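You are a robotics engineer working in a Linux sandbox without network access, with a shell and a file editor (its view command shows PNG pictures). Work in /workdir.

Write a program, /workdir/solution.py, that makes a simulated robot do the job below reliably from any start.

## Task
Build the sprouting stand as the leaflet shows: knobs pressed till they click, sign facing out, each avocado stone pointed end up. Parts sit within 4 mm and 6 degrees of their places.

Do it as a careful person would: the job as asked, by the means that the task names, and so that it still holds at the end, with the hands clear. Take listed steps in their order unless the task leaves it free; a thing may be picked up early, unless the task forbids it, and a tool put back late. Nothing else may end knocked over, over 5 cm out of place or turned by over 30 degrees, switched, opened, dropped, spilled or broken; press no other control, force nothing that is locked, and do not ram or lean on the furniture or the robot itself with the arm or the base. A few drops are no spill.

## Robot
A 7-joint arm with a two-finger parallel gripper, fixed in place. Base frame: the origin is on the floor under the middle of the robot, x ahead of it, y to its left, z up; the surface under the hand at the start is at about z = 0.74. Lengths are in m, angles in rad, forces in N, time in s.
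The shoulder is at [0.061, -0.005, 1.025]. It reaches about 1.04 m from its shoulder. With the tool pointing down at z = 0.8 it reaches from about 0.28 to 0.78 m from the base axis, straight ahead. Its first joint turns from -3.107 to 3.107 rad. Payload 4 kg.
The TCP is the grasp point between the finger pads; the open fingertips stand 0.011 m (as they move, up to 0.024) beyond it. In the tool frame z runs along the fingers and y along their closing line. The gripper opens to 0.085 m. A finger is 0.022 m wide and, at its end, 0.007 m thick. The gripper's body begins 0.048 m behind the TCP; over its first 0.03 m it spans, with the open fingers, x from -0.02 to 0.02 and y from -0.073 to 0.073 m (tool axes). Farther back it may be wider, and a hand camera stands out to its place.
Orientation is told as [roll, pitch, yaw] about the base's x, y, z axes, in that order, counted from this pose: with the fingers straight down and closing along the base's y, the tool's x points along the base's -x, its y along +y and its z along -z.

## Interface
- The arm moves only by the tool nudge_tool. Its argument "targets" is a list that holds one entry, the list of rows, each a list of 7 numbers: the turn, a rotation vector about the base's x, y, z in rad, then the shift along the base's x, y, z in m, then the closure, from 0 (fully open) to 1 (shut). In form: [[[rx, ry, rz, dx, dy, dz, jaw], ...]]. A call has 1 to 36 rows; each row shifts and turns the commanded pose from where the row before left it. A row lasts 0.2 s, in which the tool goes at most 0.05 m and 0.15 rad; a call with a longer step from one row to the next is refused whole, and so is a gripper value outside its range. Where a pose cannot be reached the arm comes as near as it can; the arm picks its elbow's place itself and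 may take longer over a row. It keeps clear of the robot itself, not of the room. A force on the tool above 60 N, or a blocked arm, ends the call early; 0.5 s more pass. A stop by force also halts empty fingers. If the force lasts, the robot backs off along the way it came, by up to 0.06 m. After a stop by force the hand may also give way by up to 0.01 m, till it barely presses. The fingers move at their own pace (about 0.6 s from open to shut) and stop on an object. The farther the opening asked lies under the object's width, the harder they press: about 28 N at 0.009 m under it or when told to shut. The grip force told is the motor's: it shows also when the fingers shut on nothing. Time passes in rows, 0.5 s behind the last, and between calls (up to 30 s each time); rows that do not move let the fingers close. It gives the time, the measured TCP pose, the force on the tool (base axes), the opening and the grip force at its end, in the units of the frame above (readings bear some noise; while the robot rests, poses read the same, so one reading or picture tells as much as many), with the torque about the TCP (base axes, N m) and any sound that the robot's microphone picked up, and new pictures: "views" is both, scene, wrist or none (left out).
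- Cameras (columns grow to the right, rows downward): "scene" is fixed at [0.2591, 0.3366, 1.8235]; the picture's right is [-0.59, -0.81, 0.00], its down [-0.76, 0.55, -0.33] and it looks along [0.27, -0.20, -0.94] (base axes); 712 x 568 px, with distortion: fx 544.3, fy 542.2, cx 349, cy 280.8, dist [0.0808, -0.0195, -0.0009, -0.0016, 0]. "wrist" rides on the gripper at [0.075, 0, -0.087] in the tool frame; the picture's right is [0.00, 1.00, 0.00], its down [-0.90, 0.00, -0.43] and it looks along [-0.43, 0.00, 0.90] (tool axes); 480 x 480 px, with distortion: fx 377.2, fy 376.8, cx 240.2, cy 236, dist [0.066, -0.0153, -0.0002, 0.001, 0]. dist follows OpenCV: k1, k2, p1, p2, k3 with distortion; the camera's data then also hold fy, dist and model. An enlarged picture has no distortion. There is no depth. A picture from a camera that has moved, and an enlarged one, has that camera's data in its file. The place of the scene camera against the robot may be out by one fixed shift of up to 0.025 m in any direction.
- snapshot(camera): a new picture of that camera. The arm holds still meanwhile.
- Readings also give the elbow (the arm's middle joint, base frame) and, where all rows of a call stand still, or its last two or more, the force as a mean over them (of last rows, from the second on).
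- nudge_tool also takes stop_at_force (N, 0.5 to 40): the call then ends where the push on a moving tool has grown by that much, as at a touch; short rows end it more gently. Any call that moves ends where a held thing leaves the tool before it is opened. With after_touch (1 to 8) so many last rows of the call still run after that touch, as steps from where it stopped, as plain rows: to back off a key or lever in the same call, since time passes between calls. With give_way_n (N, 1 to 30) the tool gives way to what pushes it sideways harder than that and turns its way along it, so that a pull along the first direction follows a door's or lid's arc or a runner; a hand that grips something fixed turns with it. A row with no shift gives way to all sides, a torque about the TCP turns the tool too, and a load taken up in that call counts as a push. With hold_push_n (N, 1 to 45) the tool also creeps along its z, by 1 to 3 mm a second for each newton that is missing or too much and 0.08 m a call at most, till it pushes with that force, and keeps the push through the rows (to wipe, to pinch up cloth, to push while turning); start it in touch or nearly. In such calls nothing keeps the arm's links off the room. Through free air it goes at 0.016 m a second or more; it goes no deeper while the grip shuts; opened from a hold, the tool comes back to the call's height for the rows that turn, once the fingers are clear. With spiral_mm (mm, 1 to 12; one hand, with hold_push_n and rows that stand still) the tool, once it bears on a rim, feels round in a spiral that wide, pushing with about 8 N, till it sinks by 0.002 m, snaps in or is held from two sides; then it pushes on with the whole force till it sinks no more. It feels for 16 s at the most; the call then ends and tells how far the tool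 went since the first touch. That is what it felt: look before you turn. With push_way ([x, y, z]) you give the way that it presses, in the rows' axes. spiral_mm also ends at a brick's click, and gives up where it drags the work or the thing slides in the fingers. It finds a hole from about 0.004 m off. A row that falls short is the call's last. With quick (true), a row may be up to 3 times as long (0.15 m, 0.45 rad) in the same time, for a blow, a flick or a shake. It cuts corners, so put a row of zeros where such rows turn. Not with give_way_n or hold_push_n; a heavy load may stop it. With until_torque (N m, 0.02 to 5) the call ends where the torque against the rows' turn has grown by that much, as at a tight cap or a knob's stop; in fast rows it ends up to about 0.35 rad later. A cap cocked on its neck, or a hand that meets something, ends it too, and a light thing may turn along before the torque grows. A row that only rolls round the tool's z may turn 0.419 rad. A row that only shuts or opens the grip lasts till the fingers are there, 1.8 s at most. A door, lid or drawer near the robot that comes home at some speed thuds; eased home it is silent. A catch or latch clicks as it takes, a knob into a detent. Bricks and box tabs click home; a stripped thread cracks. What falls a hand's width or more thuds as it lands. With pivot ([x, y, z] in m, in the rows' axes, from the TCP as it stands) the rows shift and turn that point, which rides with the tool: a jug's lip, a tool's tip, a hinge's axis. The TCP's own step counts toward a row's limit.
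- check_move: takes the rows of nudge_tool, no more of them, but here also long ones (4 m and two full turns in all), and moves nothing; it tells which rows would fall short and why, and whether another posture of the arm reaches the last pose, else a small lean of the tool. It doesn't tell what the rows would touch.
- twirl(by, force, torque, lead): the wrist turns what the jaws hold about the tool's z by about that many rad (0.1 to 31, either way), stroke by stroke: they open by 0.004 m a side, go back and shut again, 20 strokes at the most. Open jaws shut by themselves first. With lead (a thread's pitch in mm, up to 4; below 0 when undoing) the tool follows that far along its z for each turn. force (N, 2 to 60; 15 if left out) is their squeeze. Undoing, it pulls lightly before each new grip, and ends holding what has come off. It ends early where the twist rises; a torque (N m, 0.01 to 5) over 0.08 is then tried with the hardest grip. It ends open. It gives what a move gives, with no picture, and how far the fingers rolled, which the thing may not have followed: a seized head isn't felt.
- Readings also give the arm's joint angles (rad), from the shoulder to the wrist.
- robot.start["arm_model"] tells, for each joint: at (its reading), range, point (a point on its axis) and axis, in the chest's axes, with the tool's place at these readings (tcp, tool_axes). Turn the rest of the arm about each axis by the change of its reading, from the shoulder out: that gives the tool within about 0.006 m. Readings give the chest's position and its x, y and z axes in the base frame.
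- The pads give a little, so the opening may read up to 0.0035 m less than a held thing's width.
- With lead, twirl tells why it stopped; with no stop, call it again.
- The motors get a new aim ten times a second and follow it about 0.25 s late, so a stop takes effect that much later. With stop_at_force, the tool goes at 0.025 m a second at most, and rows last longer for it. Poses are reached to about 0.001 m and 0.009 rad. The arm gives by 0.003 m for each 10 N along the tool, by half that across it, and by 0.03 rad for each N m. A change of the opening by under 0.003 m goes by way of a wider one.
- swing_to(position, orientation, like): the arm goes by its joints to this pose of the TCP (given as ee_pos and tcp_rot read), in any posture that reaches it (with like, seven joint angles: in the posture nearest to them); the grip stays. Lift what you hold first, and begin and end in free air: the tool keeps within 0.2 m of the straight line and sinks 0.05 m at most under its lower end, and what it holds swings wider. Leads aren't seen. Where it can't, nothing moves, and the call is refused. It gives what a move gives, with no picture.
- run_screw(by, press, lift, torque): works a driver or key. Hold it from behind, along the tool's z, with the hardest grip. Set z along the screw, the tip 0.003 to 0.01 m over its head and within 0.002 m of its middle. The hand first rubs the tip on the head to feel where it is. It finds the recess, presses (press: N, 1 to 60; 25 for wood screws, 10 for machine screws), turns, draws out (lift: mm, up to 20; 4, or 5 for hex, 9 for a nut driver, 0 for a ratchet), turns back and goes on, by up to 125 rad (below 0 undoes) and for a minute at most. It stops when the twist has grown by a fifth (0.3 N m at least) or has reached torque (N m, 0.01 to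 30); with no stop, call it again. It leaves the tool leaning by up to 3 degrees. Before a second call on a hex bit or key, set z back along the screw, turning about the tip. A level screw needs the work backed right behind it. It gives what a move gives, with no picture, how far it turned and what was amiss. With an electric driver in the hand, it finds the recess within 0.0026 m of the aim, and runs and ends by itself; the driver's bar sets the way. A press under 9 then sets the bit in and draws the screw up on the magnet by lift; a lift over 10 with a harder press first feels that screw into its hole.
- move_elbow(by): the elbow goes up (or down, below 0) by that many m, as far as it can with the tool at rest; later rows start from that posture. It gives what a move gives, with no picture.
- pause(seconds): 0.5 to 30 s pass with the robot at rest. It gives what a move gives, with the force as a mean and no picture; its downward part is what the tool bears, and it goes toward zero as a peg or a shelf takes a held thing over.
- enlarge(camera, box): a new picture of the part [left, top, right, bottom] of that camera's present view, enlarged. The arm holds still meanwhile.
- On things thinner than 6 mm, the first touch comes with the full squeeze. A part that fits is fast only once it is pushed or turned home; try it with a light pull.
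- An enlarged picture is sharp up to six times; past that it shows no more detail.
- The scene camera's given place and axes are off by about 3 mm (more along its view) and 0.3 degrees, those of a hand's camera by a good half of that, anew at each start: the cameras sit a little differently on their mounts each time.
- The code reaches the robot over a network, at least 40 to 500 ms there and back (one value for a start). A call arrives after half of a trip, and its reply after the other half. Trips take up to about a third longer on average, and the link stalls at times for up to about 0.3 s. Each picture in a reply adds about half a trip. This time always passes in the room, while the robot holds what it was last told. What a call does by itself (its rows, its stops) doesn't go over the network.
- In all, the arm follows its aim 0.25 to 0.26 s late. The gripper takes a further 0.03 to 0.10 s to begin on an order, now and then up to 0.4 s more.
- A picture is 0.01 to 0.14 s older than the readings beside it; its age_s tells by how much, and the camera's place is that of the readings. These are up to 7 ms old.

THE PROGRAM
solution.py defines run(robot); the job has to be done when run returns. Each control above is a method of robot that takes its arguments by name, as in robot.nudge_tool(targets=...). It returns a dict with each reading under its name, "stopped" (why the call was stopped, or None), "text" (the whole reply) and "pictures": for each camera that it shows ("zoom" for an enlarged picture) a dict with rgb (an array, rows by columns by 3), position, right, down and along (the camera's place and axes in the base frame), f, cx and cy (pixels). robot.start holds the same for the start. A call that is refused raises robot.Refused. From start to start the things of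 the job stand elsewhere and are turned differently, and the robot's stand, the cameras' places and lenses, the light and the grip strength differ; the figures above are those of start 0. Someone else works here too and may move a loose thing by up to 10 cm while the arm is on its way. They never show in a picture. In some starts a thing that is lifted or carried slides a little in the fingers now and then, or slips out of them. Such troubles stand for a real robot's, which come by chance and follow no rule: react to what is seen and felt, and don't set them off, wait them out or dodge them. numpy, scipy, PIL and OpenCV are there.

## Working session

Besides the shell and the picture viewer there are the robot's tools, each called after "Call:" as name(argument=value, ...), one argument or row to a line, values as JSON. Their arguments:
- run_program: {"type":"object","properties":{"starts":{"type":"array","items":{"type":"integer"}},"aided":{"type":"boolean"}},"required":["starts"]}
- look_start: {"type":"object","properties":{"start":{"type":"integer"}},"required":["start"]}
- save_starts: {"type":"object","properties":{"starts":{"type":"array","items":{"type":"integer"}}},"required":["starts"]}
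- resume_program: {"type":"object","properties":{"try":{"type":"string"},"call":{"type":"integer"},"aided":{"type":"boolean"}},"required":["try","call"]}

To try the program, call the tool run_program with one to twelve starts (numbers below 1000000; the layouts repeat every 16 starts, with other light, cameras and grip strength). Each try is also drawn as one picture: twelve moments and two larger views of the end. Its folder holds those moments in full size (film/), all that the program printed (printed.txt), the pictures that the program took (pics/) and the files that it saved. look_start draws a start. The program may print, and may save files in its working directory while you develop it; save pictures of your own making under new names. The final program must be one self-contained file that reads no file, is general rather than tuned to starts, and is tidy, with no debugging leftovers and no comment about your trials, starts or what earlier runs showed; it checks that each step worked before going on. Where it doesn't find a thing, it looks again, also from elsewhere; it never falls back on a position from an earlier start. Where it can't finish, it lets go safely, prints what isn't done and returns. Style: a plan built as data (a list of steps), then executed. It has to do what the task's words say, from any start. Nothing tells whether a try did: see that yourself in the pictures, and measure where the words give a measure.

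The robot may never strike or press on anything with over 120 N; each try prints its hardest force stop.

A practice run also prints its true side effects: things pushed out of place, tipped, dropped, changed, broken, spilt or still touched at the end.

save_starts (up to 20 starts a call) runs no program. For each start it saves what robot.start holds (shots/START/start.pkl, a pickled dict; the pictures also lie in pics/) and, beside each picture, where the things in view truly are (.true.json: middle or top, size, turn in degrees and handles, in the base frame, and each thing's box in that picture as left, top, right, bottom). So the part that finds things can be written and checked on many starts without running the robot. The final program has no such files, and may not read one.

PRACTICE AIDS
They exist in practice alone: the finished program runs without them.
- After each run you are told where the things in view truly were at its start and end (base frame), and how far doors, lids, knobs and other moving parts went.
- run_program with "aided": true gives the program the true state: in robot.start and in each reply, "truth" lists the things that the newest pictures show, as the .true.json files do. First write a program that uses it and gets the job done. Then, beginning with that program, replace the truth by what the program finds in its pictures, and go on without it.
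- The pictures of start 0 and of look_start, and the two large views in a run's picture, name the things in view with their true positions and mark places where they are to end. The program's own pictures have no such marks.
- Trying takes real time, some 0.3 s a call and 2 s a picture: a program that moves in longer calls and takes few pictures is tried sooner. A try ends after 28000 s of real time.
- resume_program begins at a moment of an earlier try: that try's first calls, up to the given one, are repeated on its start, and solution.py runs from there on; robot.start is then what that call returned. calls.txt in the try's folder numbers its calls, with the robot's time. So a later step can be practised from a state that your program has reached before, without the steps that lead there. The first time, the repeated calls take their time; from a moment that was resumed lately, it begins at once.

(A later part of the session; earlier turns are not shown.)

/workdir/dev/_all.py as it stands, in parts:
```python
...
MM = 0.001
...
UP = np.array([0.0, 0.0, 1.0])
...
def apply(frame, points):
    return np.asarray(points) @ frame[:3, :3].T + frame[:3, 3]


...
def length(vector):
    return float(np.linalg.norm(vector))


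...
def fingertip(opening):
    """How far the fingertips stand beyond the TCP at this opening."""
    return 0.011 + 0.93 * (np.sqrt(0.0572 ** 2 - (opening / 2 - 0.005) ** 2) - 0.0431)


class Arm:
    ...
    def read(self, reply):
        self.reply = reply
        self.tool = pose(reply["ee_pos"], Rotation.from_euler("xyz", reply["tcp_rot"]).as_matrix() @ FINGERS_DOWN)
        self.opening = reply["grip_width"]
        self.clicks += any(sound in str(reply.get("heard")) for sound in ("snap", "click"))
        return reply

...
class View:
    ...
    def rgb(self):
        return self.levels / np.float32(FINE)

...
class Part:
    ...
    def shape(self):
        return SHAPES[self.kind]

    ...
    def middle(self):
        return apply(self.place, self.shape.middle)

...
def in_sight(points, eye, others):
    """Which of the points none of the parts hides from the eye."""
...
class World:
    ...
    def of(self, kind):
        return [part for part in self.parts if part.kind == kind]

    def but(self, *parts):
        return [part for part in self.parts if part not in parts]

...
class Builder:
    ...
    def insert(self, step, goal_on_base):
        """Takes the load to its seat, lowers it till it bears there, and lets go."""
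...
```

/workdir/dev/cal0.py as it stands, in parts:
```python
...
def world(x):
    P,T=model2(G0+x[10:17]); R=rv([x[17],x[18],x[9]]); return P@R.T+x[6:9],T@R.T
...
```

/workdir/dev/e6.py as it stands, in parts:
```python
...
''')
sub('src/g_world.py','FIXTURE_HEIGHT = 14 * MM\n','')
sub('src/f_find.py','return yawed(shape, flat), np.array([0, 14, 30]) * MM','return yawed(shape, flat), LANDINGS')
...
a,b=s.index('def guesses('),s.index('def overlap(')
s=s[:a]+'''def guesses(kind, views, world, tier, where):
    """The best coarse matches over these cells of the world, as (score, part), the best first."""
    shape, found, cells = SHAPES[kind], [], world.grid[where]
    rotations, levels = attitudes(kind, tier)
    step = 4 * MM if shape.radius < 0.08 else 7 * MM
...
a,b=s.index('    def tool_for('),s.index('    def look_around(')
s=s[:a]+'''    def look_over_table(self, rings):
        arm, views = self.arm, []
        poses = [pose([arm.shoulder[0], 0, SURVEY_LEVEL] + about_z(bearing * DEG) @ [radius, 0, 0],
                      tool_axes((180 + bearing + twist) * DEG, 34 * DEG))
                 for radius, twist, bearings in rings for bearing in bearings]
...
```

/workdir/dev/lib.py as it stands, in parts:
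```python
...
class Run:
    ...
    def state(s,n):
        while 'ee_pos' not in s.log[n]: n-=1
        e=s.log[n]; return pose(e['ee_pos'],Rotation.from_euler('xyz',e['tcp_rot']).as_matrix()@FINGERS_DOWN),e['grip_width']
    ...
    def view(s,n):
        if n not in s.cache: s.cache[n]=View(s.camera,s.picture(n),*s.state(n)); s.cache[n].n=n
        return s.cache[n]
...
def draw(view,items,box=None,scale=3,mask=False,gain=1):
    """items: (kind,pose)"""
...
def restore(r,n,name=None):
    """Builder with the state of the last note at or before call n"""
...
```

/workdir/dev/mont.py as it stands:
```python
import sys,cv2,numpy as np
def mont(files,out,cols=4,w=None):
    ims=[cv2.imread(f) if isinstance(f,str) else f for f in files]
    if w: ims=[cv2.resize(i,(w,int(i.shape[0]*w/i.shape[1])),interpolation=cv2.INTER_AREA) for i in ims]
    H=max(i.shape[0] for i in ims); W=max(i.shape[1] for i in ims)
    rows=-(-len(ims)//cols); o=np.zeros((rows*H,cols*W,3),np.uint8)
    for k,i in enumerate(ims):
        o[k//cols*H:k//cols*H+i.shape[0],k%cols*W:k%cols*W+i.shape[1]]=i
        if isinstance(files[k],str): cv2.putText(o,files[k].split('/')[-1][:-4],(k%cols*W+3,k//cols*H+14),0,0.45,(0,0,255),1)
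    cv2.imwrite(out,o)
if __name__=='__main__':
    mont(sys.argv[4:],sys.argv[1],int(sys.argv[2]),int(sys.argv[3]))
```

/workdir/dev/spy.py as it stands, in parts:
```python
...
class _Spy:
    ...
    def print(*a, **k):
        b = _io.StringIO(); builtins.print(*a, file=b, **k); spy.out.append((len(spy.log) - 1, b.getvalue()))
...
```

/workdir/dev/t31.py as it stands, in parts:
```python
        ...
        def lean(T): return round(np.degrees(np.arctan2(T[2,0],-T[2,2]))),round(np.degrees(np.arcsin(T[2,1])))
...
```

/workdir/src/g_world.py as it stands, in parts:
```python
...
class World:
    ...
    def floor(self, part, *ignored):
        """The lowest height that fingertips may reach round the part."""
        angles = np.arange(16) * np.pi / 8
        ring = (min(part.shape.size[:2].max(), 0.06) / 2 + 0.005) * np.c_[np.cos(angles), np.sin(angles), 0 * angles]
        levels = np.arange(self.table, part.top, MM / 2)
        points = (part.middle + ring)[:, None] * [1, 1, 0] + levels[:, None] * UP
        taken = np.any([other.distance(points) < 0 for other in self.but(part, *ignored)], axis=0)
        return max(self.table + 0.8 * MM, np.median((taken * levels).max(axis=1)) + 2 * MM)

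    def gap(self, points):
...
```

```bash
cd /workdir/dev; export OMP_NUM_THREADS=1 OPENBLAS_NUM_THREADS=1; grep -n "def fingertip" -A4 ../src/*.py; cat calls.py | head -30; cat > q45.py <<'E'
from lib import *
import re
rows=[]
for d in sorted(glob.glob('/workdir/runs/0*_start*')):
    if int(d.split('/')[-1][:3])<24 or not os.path.exists(d+'/log.pkl'): continue
    L=pickle.load(open(d+'/log.pkl','rb')); log=L['log']; r=Run.__new__(Run); r.log=log
    txt=open(d+'/out.txt').read() if os.path.exists(d+'/out.txt') else ''
    for m in re.finditer(r'\[(\d+)\] pick_up Move\(\S+ stone\(([\d.-]+),([\d.-]+),([\d.-]+) y\S+ t([\d.]+)\) w(\S+) lean(-?\d+)',txt):
        n0=int(m.group(1)); c=np.array([float(m.group(i)) for i in (2,3,4)])*MM
        n=next((k for k in range(n0+1,min(n0+16,len(log)-1)) if 'grip_width' in log[k] and log[k]['grip_width']<0.043 and log[k].get('grasp_force',0)>10),None)
        if n is None: continue
        T,w=r.state(n); T0,_=r.state(n-1)
        t=[t for k in range(n-1,n0,-1) for t in log[k].get('truth') or [] if 'stone' in t['name'] and 'rack' not in t['name'] and length(np.array(t['centre'])-c)<.02]
        if not t: continue
        t=t[0]
        if t.get('tilt',0)>20: continue
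        tips=apply(T0,[[x,0,fingertip(.037)] for x in (-.011,0,.011)])
        bottom=t['centre'][2]-.023
        lost=[k-n for k in range(n+1,min(n+14,len(log))) if 'left the tool' in (log[k].get('stopped') or '')]
        rows.append((tips[1,2]-bottom,d.split('/')[-1],n,int(m.group(7)),t['centre'][2],tips[:,2].min()-bottom,w,log[n]['wrist_force'][2],lost,(T0[:3,:3].T@(np.array(t['centre'])-T0[:3,3]))[:2]*1e3))
rows.sort(key=lambda x:-x[0])
print(len(rows))
l0=[x for x in rows if abs(x[3])<=5]
for x in l0[:40]+[x for x in rows if x[8] and x not in l0[:40]]: print('%.1f %s %d lean%d z%.3f low%.1f w%.1f F%.1f'%(x[0]*1e3,x[1],x[2],x[3],x[4],x[5]*1e3,x[6]*1e3,x[7]),x[8],x[9])
import collections
print(collections.Counter(x[3] for x in rows)); print(np.percentile([x[0]*1e3 for x in l0],[0,10,50,90,100]),len(l0))
E
timeout 570 python q45.py
```

```text
../src/b_arm.py:9:def fingertip(opening):
../src/b_arm.py-10-    """How far the fingertips stand beyond the TCP at this opening."""
../src/b_arm.py-11-    return 0.011 + 0.93 * (np.sqrt(0.0572 ** 2 - (opening / 2 - 0.005) ** 2) - 0.0431)
../src/b_arm.py-12-
../src/b_arm.py-13-
import sys,pickle,glob,numpy as np
np.set_printoptions(precision=1,suppress=True,linewidth=200)
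def show(d,a,b,kind=None):
    L=pickle.load(open(glob.glob(d)[-1]+'/log.pkl','rb')); out={}
    for n,t in L['out']: out.setdefault(n,[]).append(t.strip()[:150])
    ee=None
    for n,e in enumerate(L['log']):
        if 'ee_pos' in e: ee=np.array(e['ee_pos'])
        if a<=n<=b:
            kw={k:v for k,v in e['kw'].items() if k!='targets'}
            s=f"{n} {e['call'][:5]}"+(f"{len(e['kw']['targets'][0])}" if 'targets' in e['kw'] else '')+(' '+','.join(f'{k[:5]}={v}' for k,v in kw.items()) if e['call']=='nudge_tool' and kw else '')
            if 'ee_pos' in e: s+=f" t{e['clock']:.0f} {ee*1e3} F{np.array(e['wrist_force'])} w{e['grip_width']*1e3:.1f} {(e['stopped'] or '')[8:52]} {e.get('heard','')}"
            if 'refused' in e: s+=' REFUSED '+e['refused'][:100]
            if kind and e.get('truth'):
                c=[t for t in e['truth'] if t['name'].endswith(kind)]
                if c:
                    t=min(c,key=lambda t:np.linalg.norm(t['centre']-ee)); s+=f" | {(np.array(t['centre'])*1e3).round().astype(int)} y{t['yaw']:.0f} t{t['tilt']}"
            print(s)
            if not kind:
                for t in out.get(n,[]): print('     >',t)
if __name__=='__main__': show('runs/'+sys.argv[1],int(sys.argv[2]),int(sys.argv[3]),sys.argv[4] if len(sys.argv)>4 else None)
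259
22.2 027_start101 490 lean0 z0.881 low21.2 w35.0 F-0.4 [] [-6.49 -0.13]
22.0 028_start111 517 lean0 z0.881 low19.5 w36.1 F0.0 [] [-8.76 -1.01]
22.0 031_start142 440 lean0 z0.881 low20.6 w36.3 F0.1 [] [ 5.69 -0.64]
21.7 025_start83 362 lean5 z0.767 low20.7 w36.5 F0.9 [] [-5.46 -0.43]
21.6 030_start135 396 lean0 z0.881 low18.6 w36.0 F0.5 [] [-7.13 -0.69]
21.3 031_start127 455 lean5 z0.767 low20.3 w36.4 F-0.4 [] [-6.11  0.71]
21.2 028_start109 422 lean0 z0.767 low21.1 w36.1 F0.5 [] [-0.78  0.14]
21.2 027_start101 353 lean0 z0.767 low21.2 w36.4 F0.4 [] [-0.64 -0.6 ]
21.1 027_start102 385 lean0 z0.767 low21.1 w36.2 F-0.4 [] [0.06 0.7 ]
21.1 028_start107 399 lean0 z0.767 low21.1 w36.4 F-0.2 [] [-0.34  0.44]
20.9 025_start79 396 lean5 z0.767 low19.9 w36.3 F0.1 [] [-6.08  0.28]
20.9 027_start99 415 lean5 z0.767 low19.9 w36.4 F0.0 [] [-5.88 -0.3 ]
20.8 027_start96 357 lean0 z0.767 low20.8 w36.4 F0.3 [] [-0.1  -0.44]
20.7 026_start85 333 lean0 z0.767 low20.6 w36.1 F1.1 [] [-0.2   0.08]
20.7 029_start119 417 lean0 z0.767 low20.7 w35.4 F-0.5 [] [-0.35 -0.45]
20.7 024_start68 370 lean5 z0.763 low19.7 w36.0 F1.0 [] [-6.18  0.16]
20.6 025_start76 357 lean0 z0.767 low20.6 w36.5 F0.4 [] [-0.06  0.6 ]
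20.6 027_start97 368 lean0 z0.767 low20.5 w36.4 F0.2 [] [0.08 0.14]
20.6 028_start109 367 lean0 z0.763 low20.6 w36.6 F-1.0 [] [-0.74  0.64]
20.6 029_start125 432 lean0 z0.767 low20.6 w36.4 F-0.1 [] [-0.4  0.9]
20.5 031_start145 384 lean0 z0.763 low20.5 w35.9 F0.3 [] [-0.37 -0.4 ]
20.5 029_start118 322 lean0 z0.767 low20.4 w36.6 F0.4 [] [-0.42  1.06]
20.5 029_start117 343 lean0 z0.767 low20.5 w36.2 F-0.6 [] [0.04 1.56]
20.5 026_start84 359 lean0 z0.767 low20.5 w36.2 F0.7 [] [-0.4 -0.2]
20.4 030_start135 324 lean0 z0.767 low20.4 w36.4 F1.1 [2] [-0.44 -0.44]
20.4 028_start113 340 lean0 z0.767 low20.4 w37.0 F-0.3 [] [0.36 1.2 ]
20.4 030_start105 364 lean0 z0.767 low20.4 w36.7 F0.2 [] [0.12 0.58]
20.4 031_start145 410 lean0 z0.767 low20.4 w36.1 F0.0 [] [-0.34  0.6 ]
20.3 028_start106 316 lean0 z0.763 low20.2 w35.6 F1.7 [] [0.09 0.14]
20.3 030_start134 428 lean0 z0.767 low20.3 w36.4 F-0.5 [] [-0.06  0.94]
20.3 026_start85 359 lean0 z0.767 low20.3 w36.9 F0.7 [] [-0.74  0.76]
20.3 026_start73 319 lean0 z0.767 low20.3 w36.8 F0.5 [] [-0.09  0.01]
20.3 030_start133 336 lean0 z0.767 low20.3 w36.2 F0.5 [] [-0.56 -0.  ]
20.3 024_start67 370 lean0 z0.767 low20.3 w36.0 F0.4 [] [-0.09  0.05]
20.3 025_start76 329 lean0 z0.767 low20.3 w36.8 F0.2 [] [0.3 0.5]
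20.2 026_start81 335 lean0 z0.763 low20.1 w35.6 F2.4 [] [0.75 0.3 ]
20.2 026_start81 364 lean0 z0.767 low20.2 w37.0 F0.2 [] [0.5  1.06]
20.2 029_start115 362 lean0 z0.767 low20.2 w36.5 F-0.8 [] [-0.23 -0.64]
20.2 027_start95 378 lean5 z0.767 low19.2 w36.4 F0.2 [] [-6.33  0.48]
20.1 027_start92 360 lean0 z0.767 low20.0 w36.6 F0.2 [] [0.42 0.62]
22.8 027_start101 379 lean20 z0.763 low19.1 w36.6 F-0.6 [2] [-8.22  0.51]
19.8 027_start101 309 lean0 z0.767 low19.7 w35.7 F0.8 [2] [-0.28  0.64]
19.5 028_start104 382 lean0 z0.767 low19.5 w36.6 F0.1 [2] [ 0.46 -0.53]
19.2 031_start127 383 lean0 z0.763 low19.2 w36.1 F2.5 [1] [-0.06  0.45]
18.6 031_start127 339 lean0 z0.763 low18.5 w36.6 F2.0 [1] [0.53 0.31]
18.5 028_start111 335 lean0 z0.763 low18.5 w36.4 F2.2 [1] [ 0.56 -0.42]
18.4 028_start111 381 lean0 z0.763 low18.4 w36.5 F2.7 [1] [-0.19  0.02]
18.1 031_start142 337 lean0 z0.763 low18.1 w36.8 F2.3 [1] [0.46 1.06]
16.9 025_start74 319 lean0 z0.763 low16.9 w37.3 F-1.1 [2] [ 0.32 -0.33]
Counter({0: 172, 26: 22, 20: 22, 5: 12, 32: 11, 10: 8, 15: 7, 38: 2, 44: 2, -5: 1})
[16.   17.89 19.29 20.59 22.19] 185
```

```bash
cd /workdir/dev; export OMP_NUM_THREADS=1 OPENBLAS_NUM_THREADS=1; cat >> q45.py <<'E'
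print()
for x in l0:
    if x[4]<.765: print('%.1f %s lean%d z%.3f w%.1f F%.1f'%(x[0]*1e3,x[1],x[3],x[4],x[6]*1e3,x[7]),x[8],x[9])
for lo in np.arange(16,22,.75):
    s=[x for x in l0 if .765<x[4]<.8 and lo<=x[0]*1e3<lo+.75]
    if s: print(lo,len(s),'w %.1f F %.1f'%(np.mean([x[6] for x in s])*1e3,np.mean([x[7] for x in s])),max(x[7] for x in s))
E
timeout 570 python q45.py | sed -n '53,200p'
```

```text
20.7 024_start68 lean5 z0.763 w36.0 F1.0 [] [-6.18  0.16]
20.6 028_start109 lean0 z0.763 w36.6 F-1.0 [] [-0.74  0.64]
20.5 031_start145 lean0 z0.763 w35.9 F0.3 [] [-0.37 -0.4 ]
20.3 028_start106 lean0 z0.763 w35.6 F1.7 [] [0.09 0.14]
20.2 026_start81 lean0 z0.763 w35.6 F2.4 [] [0.75 0.3 ]
20.0 027_start98 lean0 z0.763 w36.5 F0.5 [] [-0.32  0.29]
20.0 024_start67 lean0 z0.763 w36.1 F0.1 [] [-0.04  0.57]
20.0 029_start116 lean5 z0.763 w36.0 F0.2 [] [-5.25 -0.17]
19.9 026_start75 lean0 z0.763 w36.4 F-0.1 [] [-0.22 -0.07]
19.8 028_start107 lean0 z0.763 w36.1 F-0.8 [] [0.62 0.3 ]
19.8 028_start114 lean0 z0.763 w36.5 F-0.4 [] [ 0.05 -0.56]
19.7 029_start115 lean0 z0.763 w36.3 F1.1 [] [-0.66  0.76]
19.7 025_start83 lean0 z0.763 w36.3 F-0.2 [] [-0.45  0.07]
19.6 027_start99 lean0 z0.763 w36.1 F0.5 [] [0.38 0.55]
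19.6 026_start73 lean0 z0.763 w36.9 F-0.9 [] [-0.09 -0.13]
19.6 027_start93 lean0 z0.763 w36.1 F-0.7 [] [ 0.04 -0.24]
19.6 026_start84 lean5 z0.763 w36.4 F-0.2 [] [-4.95 -0.32]
19.5 029_start125 lean0 z0.763 w36.9 F0.4 [] [-0.58 -0.36]
19.4 028_start113 lean0 z0.763 w36.4 F0.6 [] [ 0.43 -0.25]
19.4 031_start146 lean0 z0.763 w36.4 F-0.2 [] [-0.21 -0.42]
19.3 031_start137 lean0 z0.763 w36.8 F0.3 [] [0.01 0.72]
19.2 030_start105 lean0 z0.763 w36.5 F-0.5 [] [0.14 0.01]
19.2 030_start129 lean0 z0.763 w36.6 F0.9 [] [-0.16 -0.25]
19.2 031_start127 lean0 z0.763 w36.1 F2.5 [1] [-0.06  0.45]
19.1 030_start132 lean5 z0.763 w36.8 F0.3 [] [-4.79  0.44]
19.1 027_start100 lean5 z0.763 w36.2 F0.4 [] [-4.94  0.46]
19.0 028_start105 lean0 z0.763 w37.2 F0.0 [] [ 0.24 -1.05]
18.9 031_start139 lean0 z0.763 w37.4 F-0.6 [] [-0.65  0.4 ]
18.9 027_start95 lean0 z0.763 w36.4 F2.4 [] [-0.48 -0.22]
18.9 029_start121 lean0 z0.763 w36.8 F-0.6 [] [0.33 0.39]
18.8 026_start91 lean0 z0.763 w36.7 F0.3 [] [0.58 0.57]
18.6 031_start127 lean0 z0.763 w36.6 F2.0 [1] [0.53 0.31]
18.6 031_start138 lean0 z0.763 w37.0 F-0.2 [] [ 0.72 -0.1 ]
18.6 029_start122 lean0 z0.763 w36.5 F0.7 [] [ 0.62 -0.58]
18.5 026_start89 lean0 z0.763 w37.4 F0.3 [] [0.06 0.21]
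18.5 028_start111 lean0 z0.763 w36.4 F2.2 [1] [ 0.56 -0.42]
18.5 025_start78 lean0 z0.763 w36.6 F1.1 [] [-0.    0.53]
18.4 028_start111 lean0 z0.763 w36.5 F2.7 [1] [-0.19  0.02]
18.3 027_start94 lean0 z0.763 w37.0 F0.5 [] [-0.46 -0.42]
18.2 029_start126 lean0 z0.763 w36.8 F1.2 [] [-1.03 -1.41]
18.2 024_start66 lean0 z0.763 w36.2 F0.1 [] [-0.55 -0.47]
18.1 031_start142 lean0 z0.763 w36.8 F2.3 [1] [0.46 1.06]
18.0 026_start90 lean0 z0.763 w36.6 F1.3 [] [-0.19  0.21]
18.0 030_start130 lean0 z0.763 w36.6 F0.4 [] [0.   0.14]
17.8 025_start79 lean0 z0.763 w36.8 F1.5 [] [ 0.23 -0.57]
17.8 025_start82 lean0 z0.763 w36.7 F-0.2 [] [ 0.95 -0.34]
17.8 030_start123 lean0 z0.763 w37.7 F-0.1 [] [0.57 0.7 ]
17.8 026_start77 lean0 z0.763 w36.6 F0.2 [] [ 0.4  -0.64]
17.7 027_start95 lean0 z0.763 w37.5 F0.1 [] [ 0.75 -0.29]
17.6 031_start127 lean0 z0.763 w36.8 F0.0 [] [ 1.1 -0.1]
17.5 027_start97 lean0 z0.763 w37.0 F-0.5 [] [ 1.33 -0.58]
17.2 028_start110 lean0 z0.763 w37.7 F0.3 [] [-0.98 -0.99]
17.1 030_start131 lean0 z0.763 w36.3 F0.3 [] [ 0.57 -0.64]
16.9 025_start74 lean0 z0.763 w37.3 F-1.1 [2] [ 0.32 -0.33]
16.0 031_start142 lean0 z0.763 w37.6 F-0.7 [] [1.4  0.18]
16.75 1 w 37.0 F -0.7 -0.7
17.5 15 w 36.8 F 0.1 0.8
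18.25 26 w 37.0 F 0.1 1.0
19.0 33 w 36.6 F 0.1 2.3
19.75 34 w 36.6 F 0.3 1.4
20.5 12 w 36.2 F 0.1 1.1
21.25 2 w 36.4 F 0.2 0.9
```

```bash
cd /workdir/dev; export OMP_NUM_THREADS=1 OPENBLAS_NUM_THREADS=1; cat > q46.py <<'E'
from lib import *
import re
rows=[]; LO=int(sys.argv[1]) if len(sys.argv)>1 else 24
for d in sorted(glob.glob('/workdir/runs/0*_start*')):
    if int(d.split('/')[-1][:3])<LO or not os.path.exists(d+'/log.pkl'): continue
    L=pickle.load(open(d+'/log.pkl','rb')); log=L['log']; r=Run.__new__(Run); r.log=log
    txt=open(d+'/out.txt').read() if os.path.exists(d+'/out.txt') else ''
    for m in re.finditer(r'\[(\d+)\] pick_up Move\(\S+ stone\(([\d.-]+),([\d.-]+),([\d.-]+) y\S+ t([\d.]+)\) w(\S+) lean(-?\d+)',txt):
        n0=int(m.group(1)); c=np.array([float(m.group(i)) for i in (2,3,4)])*MM
        n=next((k for k in range(n0+1,min(n0+16,len(log)-1)) if 'grip_width' in log[k] and log[k]['grip_width']<0.043 and log[k].get('grasp_force',0)>10),None)
        if n is None: continue
        def tr(k,c):
            while not log[k].get('truth'): k-=1
            t=[t for t in log[k]['truth'] if 'avocado' in t['name'] and length(np.array(t['centre'])-c)<.035]
            return t[0] if t else None
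        T,w=r.state(n); t=tr(n-1,c)
        if not t or t.get('tilt',0)>20: continue
        k=next((k for k in range(n+1,len(log)) if 'grip_width' in log[k] and (log[k]['grip_width']>0.043 or log[k]['grip_width']<.03)),None)
        if k is None or log[k]['grip_width']<.03: continue
        P,_=r.state(k-1); a=tr(k-1,P[:3,3]-UP*.015); b=tr(k+1,P[:3,3]-UP*.015)
        if not a or not b or b['centre'][2]<.87: continue
        low=lambda T:apply(T,[[x,0,fingertip(.037)] for x in (-.011,.011)])[:,2].min()
        rows.append((low(T)*1e3-(t['centre'][2]*1e3-23),low(P)*1e3-(b['centre'][2]*1e3-23),d.split('/')[-1],k,int(m.group(7)),t['tilt'],a['tilt'],b['tilt'],(np.array(b['centre'])-a['centre'])*1e3,log[k-1]['wrist_force']))
rows.sort(key=lambda x:x[0])
for lo in np.arange(14,23,1):
    s=[x for x in rows if lo<=x[0]<lo+1]
    if s: print(lo,len(s),'put %.1f min %.1f'%(np.mean([x[1] for x in s]),min(x[1] for x in s)),'tilt before %.1f held %.1f after %.1f'%tuple(np.mean([x[5:8] for x in s],axis=0)),'n>4:',sum(x[7]>4 for x in s),'dz %.2f'%np.mean([x[8][2] for x in s]),'Fz %.1f'%np.mean([x[9][2] for x in s]))
for x in rows:
    if x[7]>4: print('%.1f %.1f'%x[:2],*x[2:])
E
timeout 570 python q46.py
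```

```text
14 1 put 16.1 min 16.1 tilt before 0.0 held 0.0 after 2.0 n>4: 0 dz -1.00 Fz 0.3
15 7 put 15.9 min 15.8 tilt before 0.0 held 0.9 after 1.7 n>4: 0 dz -0.57 Fz 0.4
16 14 put 16.8 min 15.9 tilt before 0.0 held 1.1 after 1.1 n>4: 0 dz -0.14 Fz 0.4
17 38 put 18.0 min 17.3 tilt before 0.2 held 1.2 after 1.1 n>4: 0 dz -0.11 Fz 0.4
18 58 put 18.7 min 17.9 tilt before 0.5 held 1.0 after 1.2 n>4: 1 dz -0.14 Fz 0.4
19 90 put 19.7 min 18.8 tilt before 0.3 held 0.8 after 1.0 n>4: 1 dz -0.21 Fz 0.2
20 35 put 20.6 min 19.8 tilt before 0.1 held 1.0 after 1.1 n>4: 1 dz -0.26 Fz 0.2
21 5 put 21.3 min 20.6 tilt before 1.2 held 0.4 after 0.6 n>4: 0 dz 0.00 Fz 0.6
18.4 18.7 028_start111 496 38 0 13 14 [-1.  0.  0.] [-0.2, 0.0, 0.8]
19.0 19.3 031_start143 424 38 0 9 9 [0. 0. 0.] [-0.6, 0.6, -0.2]
20.6 21.2 031_start142 451 0 2 9 9 [ 0. -1.  0.] [0.7, 0.0, 0.5]
```

```bash
cd /workdir; export OMP_NUM_THREADS=1 OPENBLAS_NUM_THREADS=1; python - <<'E'
import sys; sys.path.insert(0,'dev'); from sub import sub
sub('src/g_world.py','''        return max(self.table + 0.8 * MM, np.median((taken * levels).max(axis=1)) + 2 * MM)
''','''        margin = 0.2 * MM if part.kind == "stone" else 2 * MM  # a stone is widest just over the rim of its collar
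        return max(self.table + 0.8 * MM, np.median((taken * levels).max(axis=1)) + margin)
''')
E
cd dev; cat > q47.py <<'E'
from lib import *
import re
rows=[]; fin=[]; LO=int(sys.argv[1]) if len(sys.argv)>1 else 24
for d in sorted(glob.glob('/workdir/runs/0*_start*')):
    if int(d.split('/')[-1][:3])<LO or not os.path.exists(d+'/log.pkl'): continue
    L=pickle.load(open(d+'/log.pkl','rb')); log=L['log']
    txt=open(d+'/out.txt').read() if os.path.exists(d+'/out.txt') else ''
    for m in re.finditer(r'\[(\d+)\]\s+inspect stone.*-> None stone\(([\d.-]+),([\d.-]+),([\d.-]+) y\S+ t([\d.]+)\)',txt):
        n=int(m.group(1)); c=np.array([float(m.group(i)) for i in (2,3,4)])*MM
        t=[t for t in log[n].get('truth') or [] if 'avocado' in t['name'] and length(np.array(t['centre'])-c)<.02]
        if t: rows.append((float(m.group(5)),t[0]['tilt'],d.split('/')[-1],n))
    last={}
    for e in log[-12:]:
        for t in e.get('truth') or []: last[(t['name'],round(t['centre'][0],2),round(t['centre'][1],2))]=t
    fin.append((max([t['tilt'] for t in last.values() if t['centre'][2]>.79] or [0]),d.split('/')[-1]))
e=np.array([x[0]-x[1] for x in rows]); print(len(rows),e.mean(),e.std(),np.percentile(e,[0,1,50,99,100]))
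for x in rows:
    if abs(x[0]-x[1])>2.2 or x[1]>=4: print(x)
print(sorted(fin)[-12:])
E
timeout 570 python q47.py; cd ..; python dev/calls.py 031_start142 418 460 stone
```

```text
265 -0.7467924528301888 8.243378079675306 [-99.9   -3.52   0.     0.84   5.1 ]
(4.0, 4, '024_start67', 360)
(3.4, 4, '025_start72', 467)
(55.0, 56, '025_start74', 440)
(62.1, 64, '025_start79', 503)
(3.2, 4, '026_start73', 361)
(3.5, 4, '026_start73', 376)
(5.4, 6, '027_start101', 480)
(3.5, 4, '028_start106', 334)
(3.8, 4, '028_start106', 397)
(12.9, 14, '028_start111', 509)
(17.2, 107, '029_start123', 383)
(6.1, 106, '029_start123', 412)
(48.1, 49, '029_start123', 493)
(7.2, 7, '029_start123', 520)
(15.8, 16, '030_start135', 385)
(3.9, 4, '031_start138', 402)
(7.1, 2, '031_start142', 429)
(2.6, 9, '031_start142', 461)
(9.1, 9, '031_start142', 510)
(8.8, 9, '031_start143', 435)
[(3, '025_start82'), (3, '026_start81'), (3, '026_start91'), (3, '027_start92'), (3, '028_start112'), (4, '024_start67'), (4, '025_start72'), (4, '026_start73'), (4, '028_start106'), (4, '031_start138'), (17, '031_start141'), (38, '030_start127')]
418 nudge2 t819 [557.6 300.5 899.7] F[-0.4  1.   0.3] w46.3   | [558 296 881] y34 t2
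419 nudge5 t821 [558.7 297.4 949.2] F[-0.7  1.1 -0.5] w46.3   | [558 296 881] y34 t2
420 nudge3 t822 [559.  298.9 960.7] F[ 0.4  0.5 -0.4] w46.3   | [558 296 881] y34 t2
421 nudge11 t826 [526.6 357.5 985.3] F[0.  0.6 0.2] w46.3   | [558 296 881] y34 t2
422 snaps | [558 296 881] y34 t2
423 enlar | [558 296 881] y34 t2
424 nudge14 t830 [331.9 236.5 983.9] F[-0.2  0.5  0.6] w46.3   | [558 227 881] y-48 t2
425 nudge14 t834 [340.9 331.6 985.3] F[ 0.1  0.  -0.5] w46.3   | [558 296 881] y34 t2
426 nudge13 t837 [524.7 241.1 985. ] F[-0.3  0.  -0.8] w46.3   | [558 227 881] y-48 t2
427 move_ t839 [524.7 241.4 984.6] F[ 0.4  0.9 -0.2] w46.3   | [558 227 881] y-48 t2
428 snaps | [558 227 881] y-48 t2
429 enlar | [558 227 881] y-48 t2
430 nudge16 t845 [419.9 243.  965.6] F[ 0.8 -0.2 -0.4] w53.9   | [558 227 881] y-48 t2
431 nudge15 t848 [558.4 292.5 960.5] F[ 0.  -0.1 -0.1] w53.9   | [558 296 881] y34 t2
432 nudge3 t850 [559.  291.3 948.8] F[-0.3 -0.1 -1.3] w53.9   | [558 296 881] y34 t2
433 snaps | [558 296 881] y34 t2
434 nudge2 t852 [557.8 290.7 932.8] F[-0.2  0.1 -0.7] w53.9   | [558 296 881] y34 t2
435 nudge3 t853 [556.9 292.8 935.1] F[ 0.4 -0.1  0.1] w53.9   | [558 296 881] y34 t2
436 nudge3 t854 [556.6 293.8 933. ] F[ 0.1 -0.5  0.2] w53.9   | [558 296 881] y34 t2
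437 nudge3 t856 [557.1 292.7 934.8] F[ 0.2 -0.5  0.2] w53.9   | [558 296 881] y34 t2
438 nudge7 stop_=5 t858 [557.4 294.5 902.5] F[-0.4  0.1  0.5] w53.9   | [558 296 881] y34 t2
439 nudge3 t859 [557.1 293.  902.4] F[ 0.4 -0.5  0.6] w53.9   | [558 296 881] y34 t2
440 nudge2 t861 [557.  293.1 902.4] F[ 0.1 -1.   0.1] w36.3   | [558 296 881] y34 t2
441 nudge3 t862 [557.2 294.  928. ] F[-0.6 -0.3 -1.1] w36.3   | [559 297 907] y34 t2
442 nudge3 t864 [555.6 293.2 938.1] F[ 0.6 -0.7 -0.1] w36.3   | [557 296 917] y34 t2
443 nudge5 t865 [553.5 291.9 934.4] F[-0.2 -0.8 -0.7] w36.3   | [556 297 914] y34 t9
444 snaps | [556 297 914] y34 t9
445 nudge5 stop_=6 t868 [554.8 292.8 918.3] F[ 0.6  0.2 -0.5] w36.3   | [558 298 898] y34 t9
446 nudge3 t869 [554.8 292.9 918.5] F[-0.8 -0.8 -0.1] w36.3   | [558 298 898] y34 t9
447 nudge3 t871 [555.5 291.9 918.5] F[-0.6 -0.5 -0.7] w36.3   | [558 297 898] y34 t9
448 nudge3 t872 [555.6 293.5 918. ] F[ 0.9  0.5 -0.7] w36.3   | [558 299 898] y34 t9
449 nudge3 t874 [555.6 293.5 918.1] F[ 0.1  1.  -0.3] w36.3   | [559 299 898] y34 t9
450 nudge21 stop_=3 t877 [556.5 293.  901.8] F[0.7 0.  0.5] w36.3 in row 14: the force on the tool changed by   | [559 298 881] y34 t9
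451 nudge2 t878 [557.2 293.5 901.8] F[ 0.2 -0.3  0. ] w45.8   | [559 297 881] y34 t9
452 nudge5 t880 [555.6 294.1 952.5] F[0.5 0.3 0. ] w45.8   | [559 297 881] y34 t9
453 nudge3 t882 [556.1 293.3 961.5] F[-0.3 -1.1  0.4] w45.8   | [559 297 881] y34 t9
454 nudge11 t885 [527.7 357.7 987.1] F[ 0.7  0.1 -0.2] w45.8   | [559 297 881] y34 t9
455 snaps | [559 297 881] y34 t9
456 enlar | [559 297 881] y34 t9
457 nudge14 t889 [332.5 237.4 985.7] F[0.5 0.5 0.5] w45.8   | [558 227 881] y-48 t2
458 nudge14 t893 [341.5 329.9 984.8] F[1.3 0.3 0. ] w45.8   | [559 297 881] y34 t9
459 nudge13 t896 [522.9 243.5 986. ] F[0.2 0.1 0.7] w45.8   | [558 227 881] y-48 t2
460 snaps | [558 227 881] y-48 t2
```

```bash
cd /workdir/dev; export OMP_NUM_THREADS=1 OPENBLAS_NUM_THREADS=1; cat > q48.py <<'E'
from lib import *
r=Run('031_start142'); b=restore(r,429,'inspect'); st=[p for p in b.world.of('stone') if abs(p.middle[1]-.297)<.01][0]
ims=[]
for n in (422,423,428,429):
    v=r.view(n); ims.append(cv2.resize(draw(v,[('stone',st.place)],box=(0,0,*v.rgb.shape[1::-1]),scale=1),(400,400)))
cv2.imwrite('/tmp/c142.png',np.hstack(ims))
for n in (422,428):
    v=r.view(n); print(in_sight(apply(st.place,st.shape.inside),v.eye,b.world.but(st)).mean())
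E
rm -f /tmp/c142.png; timeout 300 python q48.py
```

```text
1.0
1.0
```

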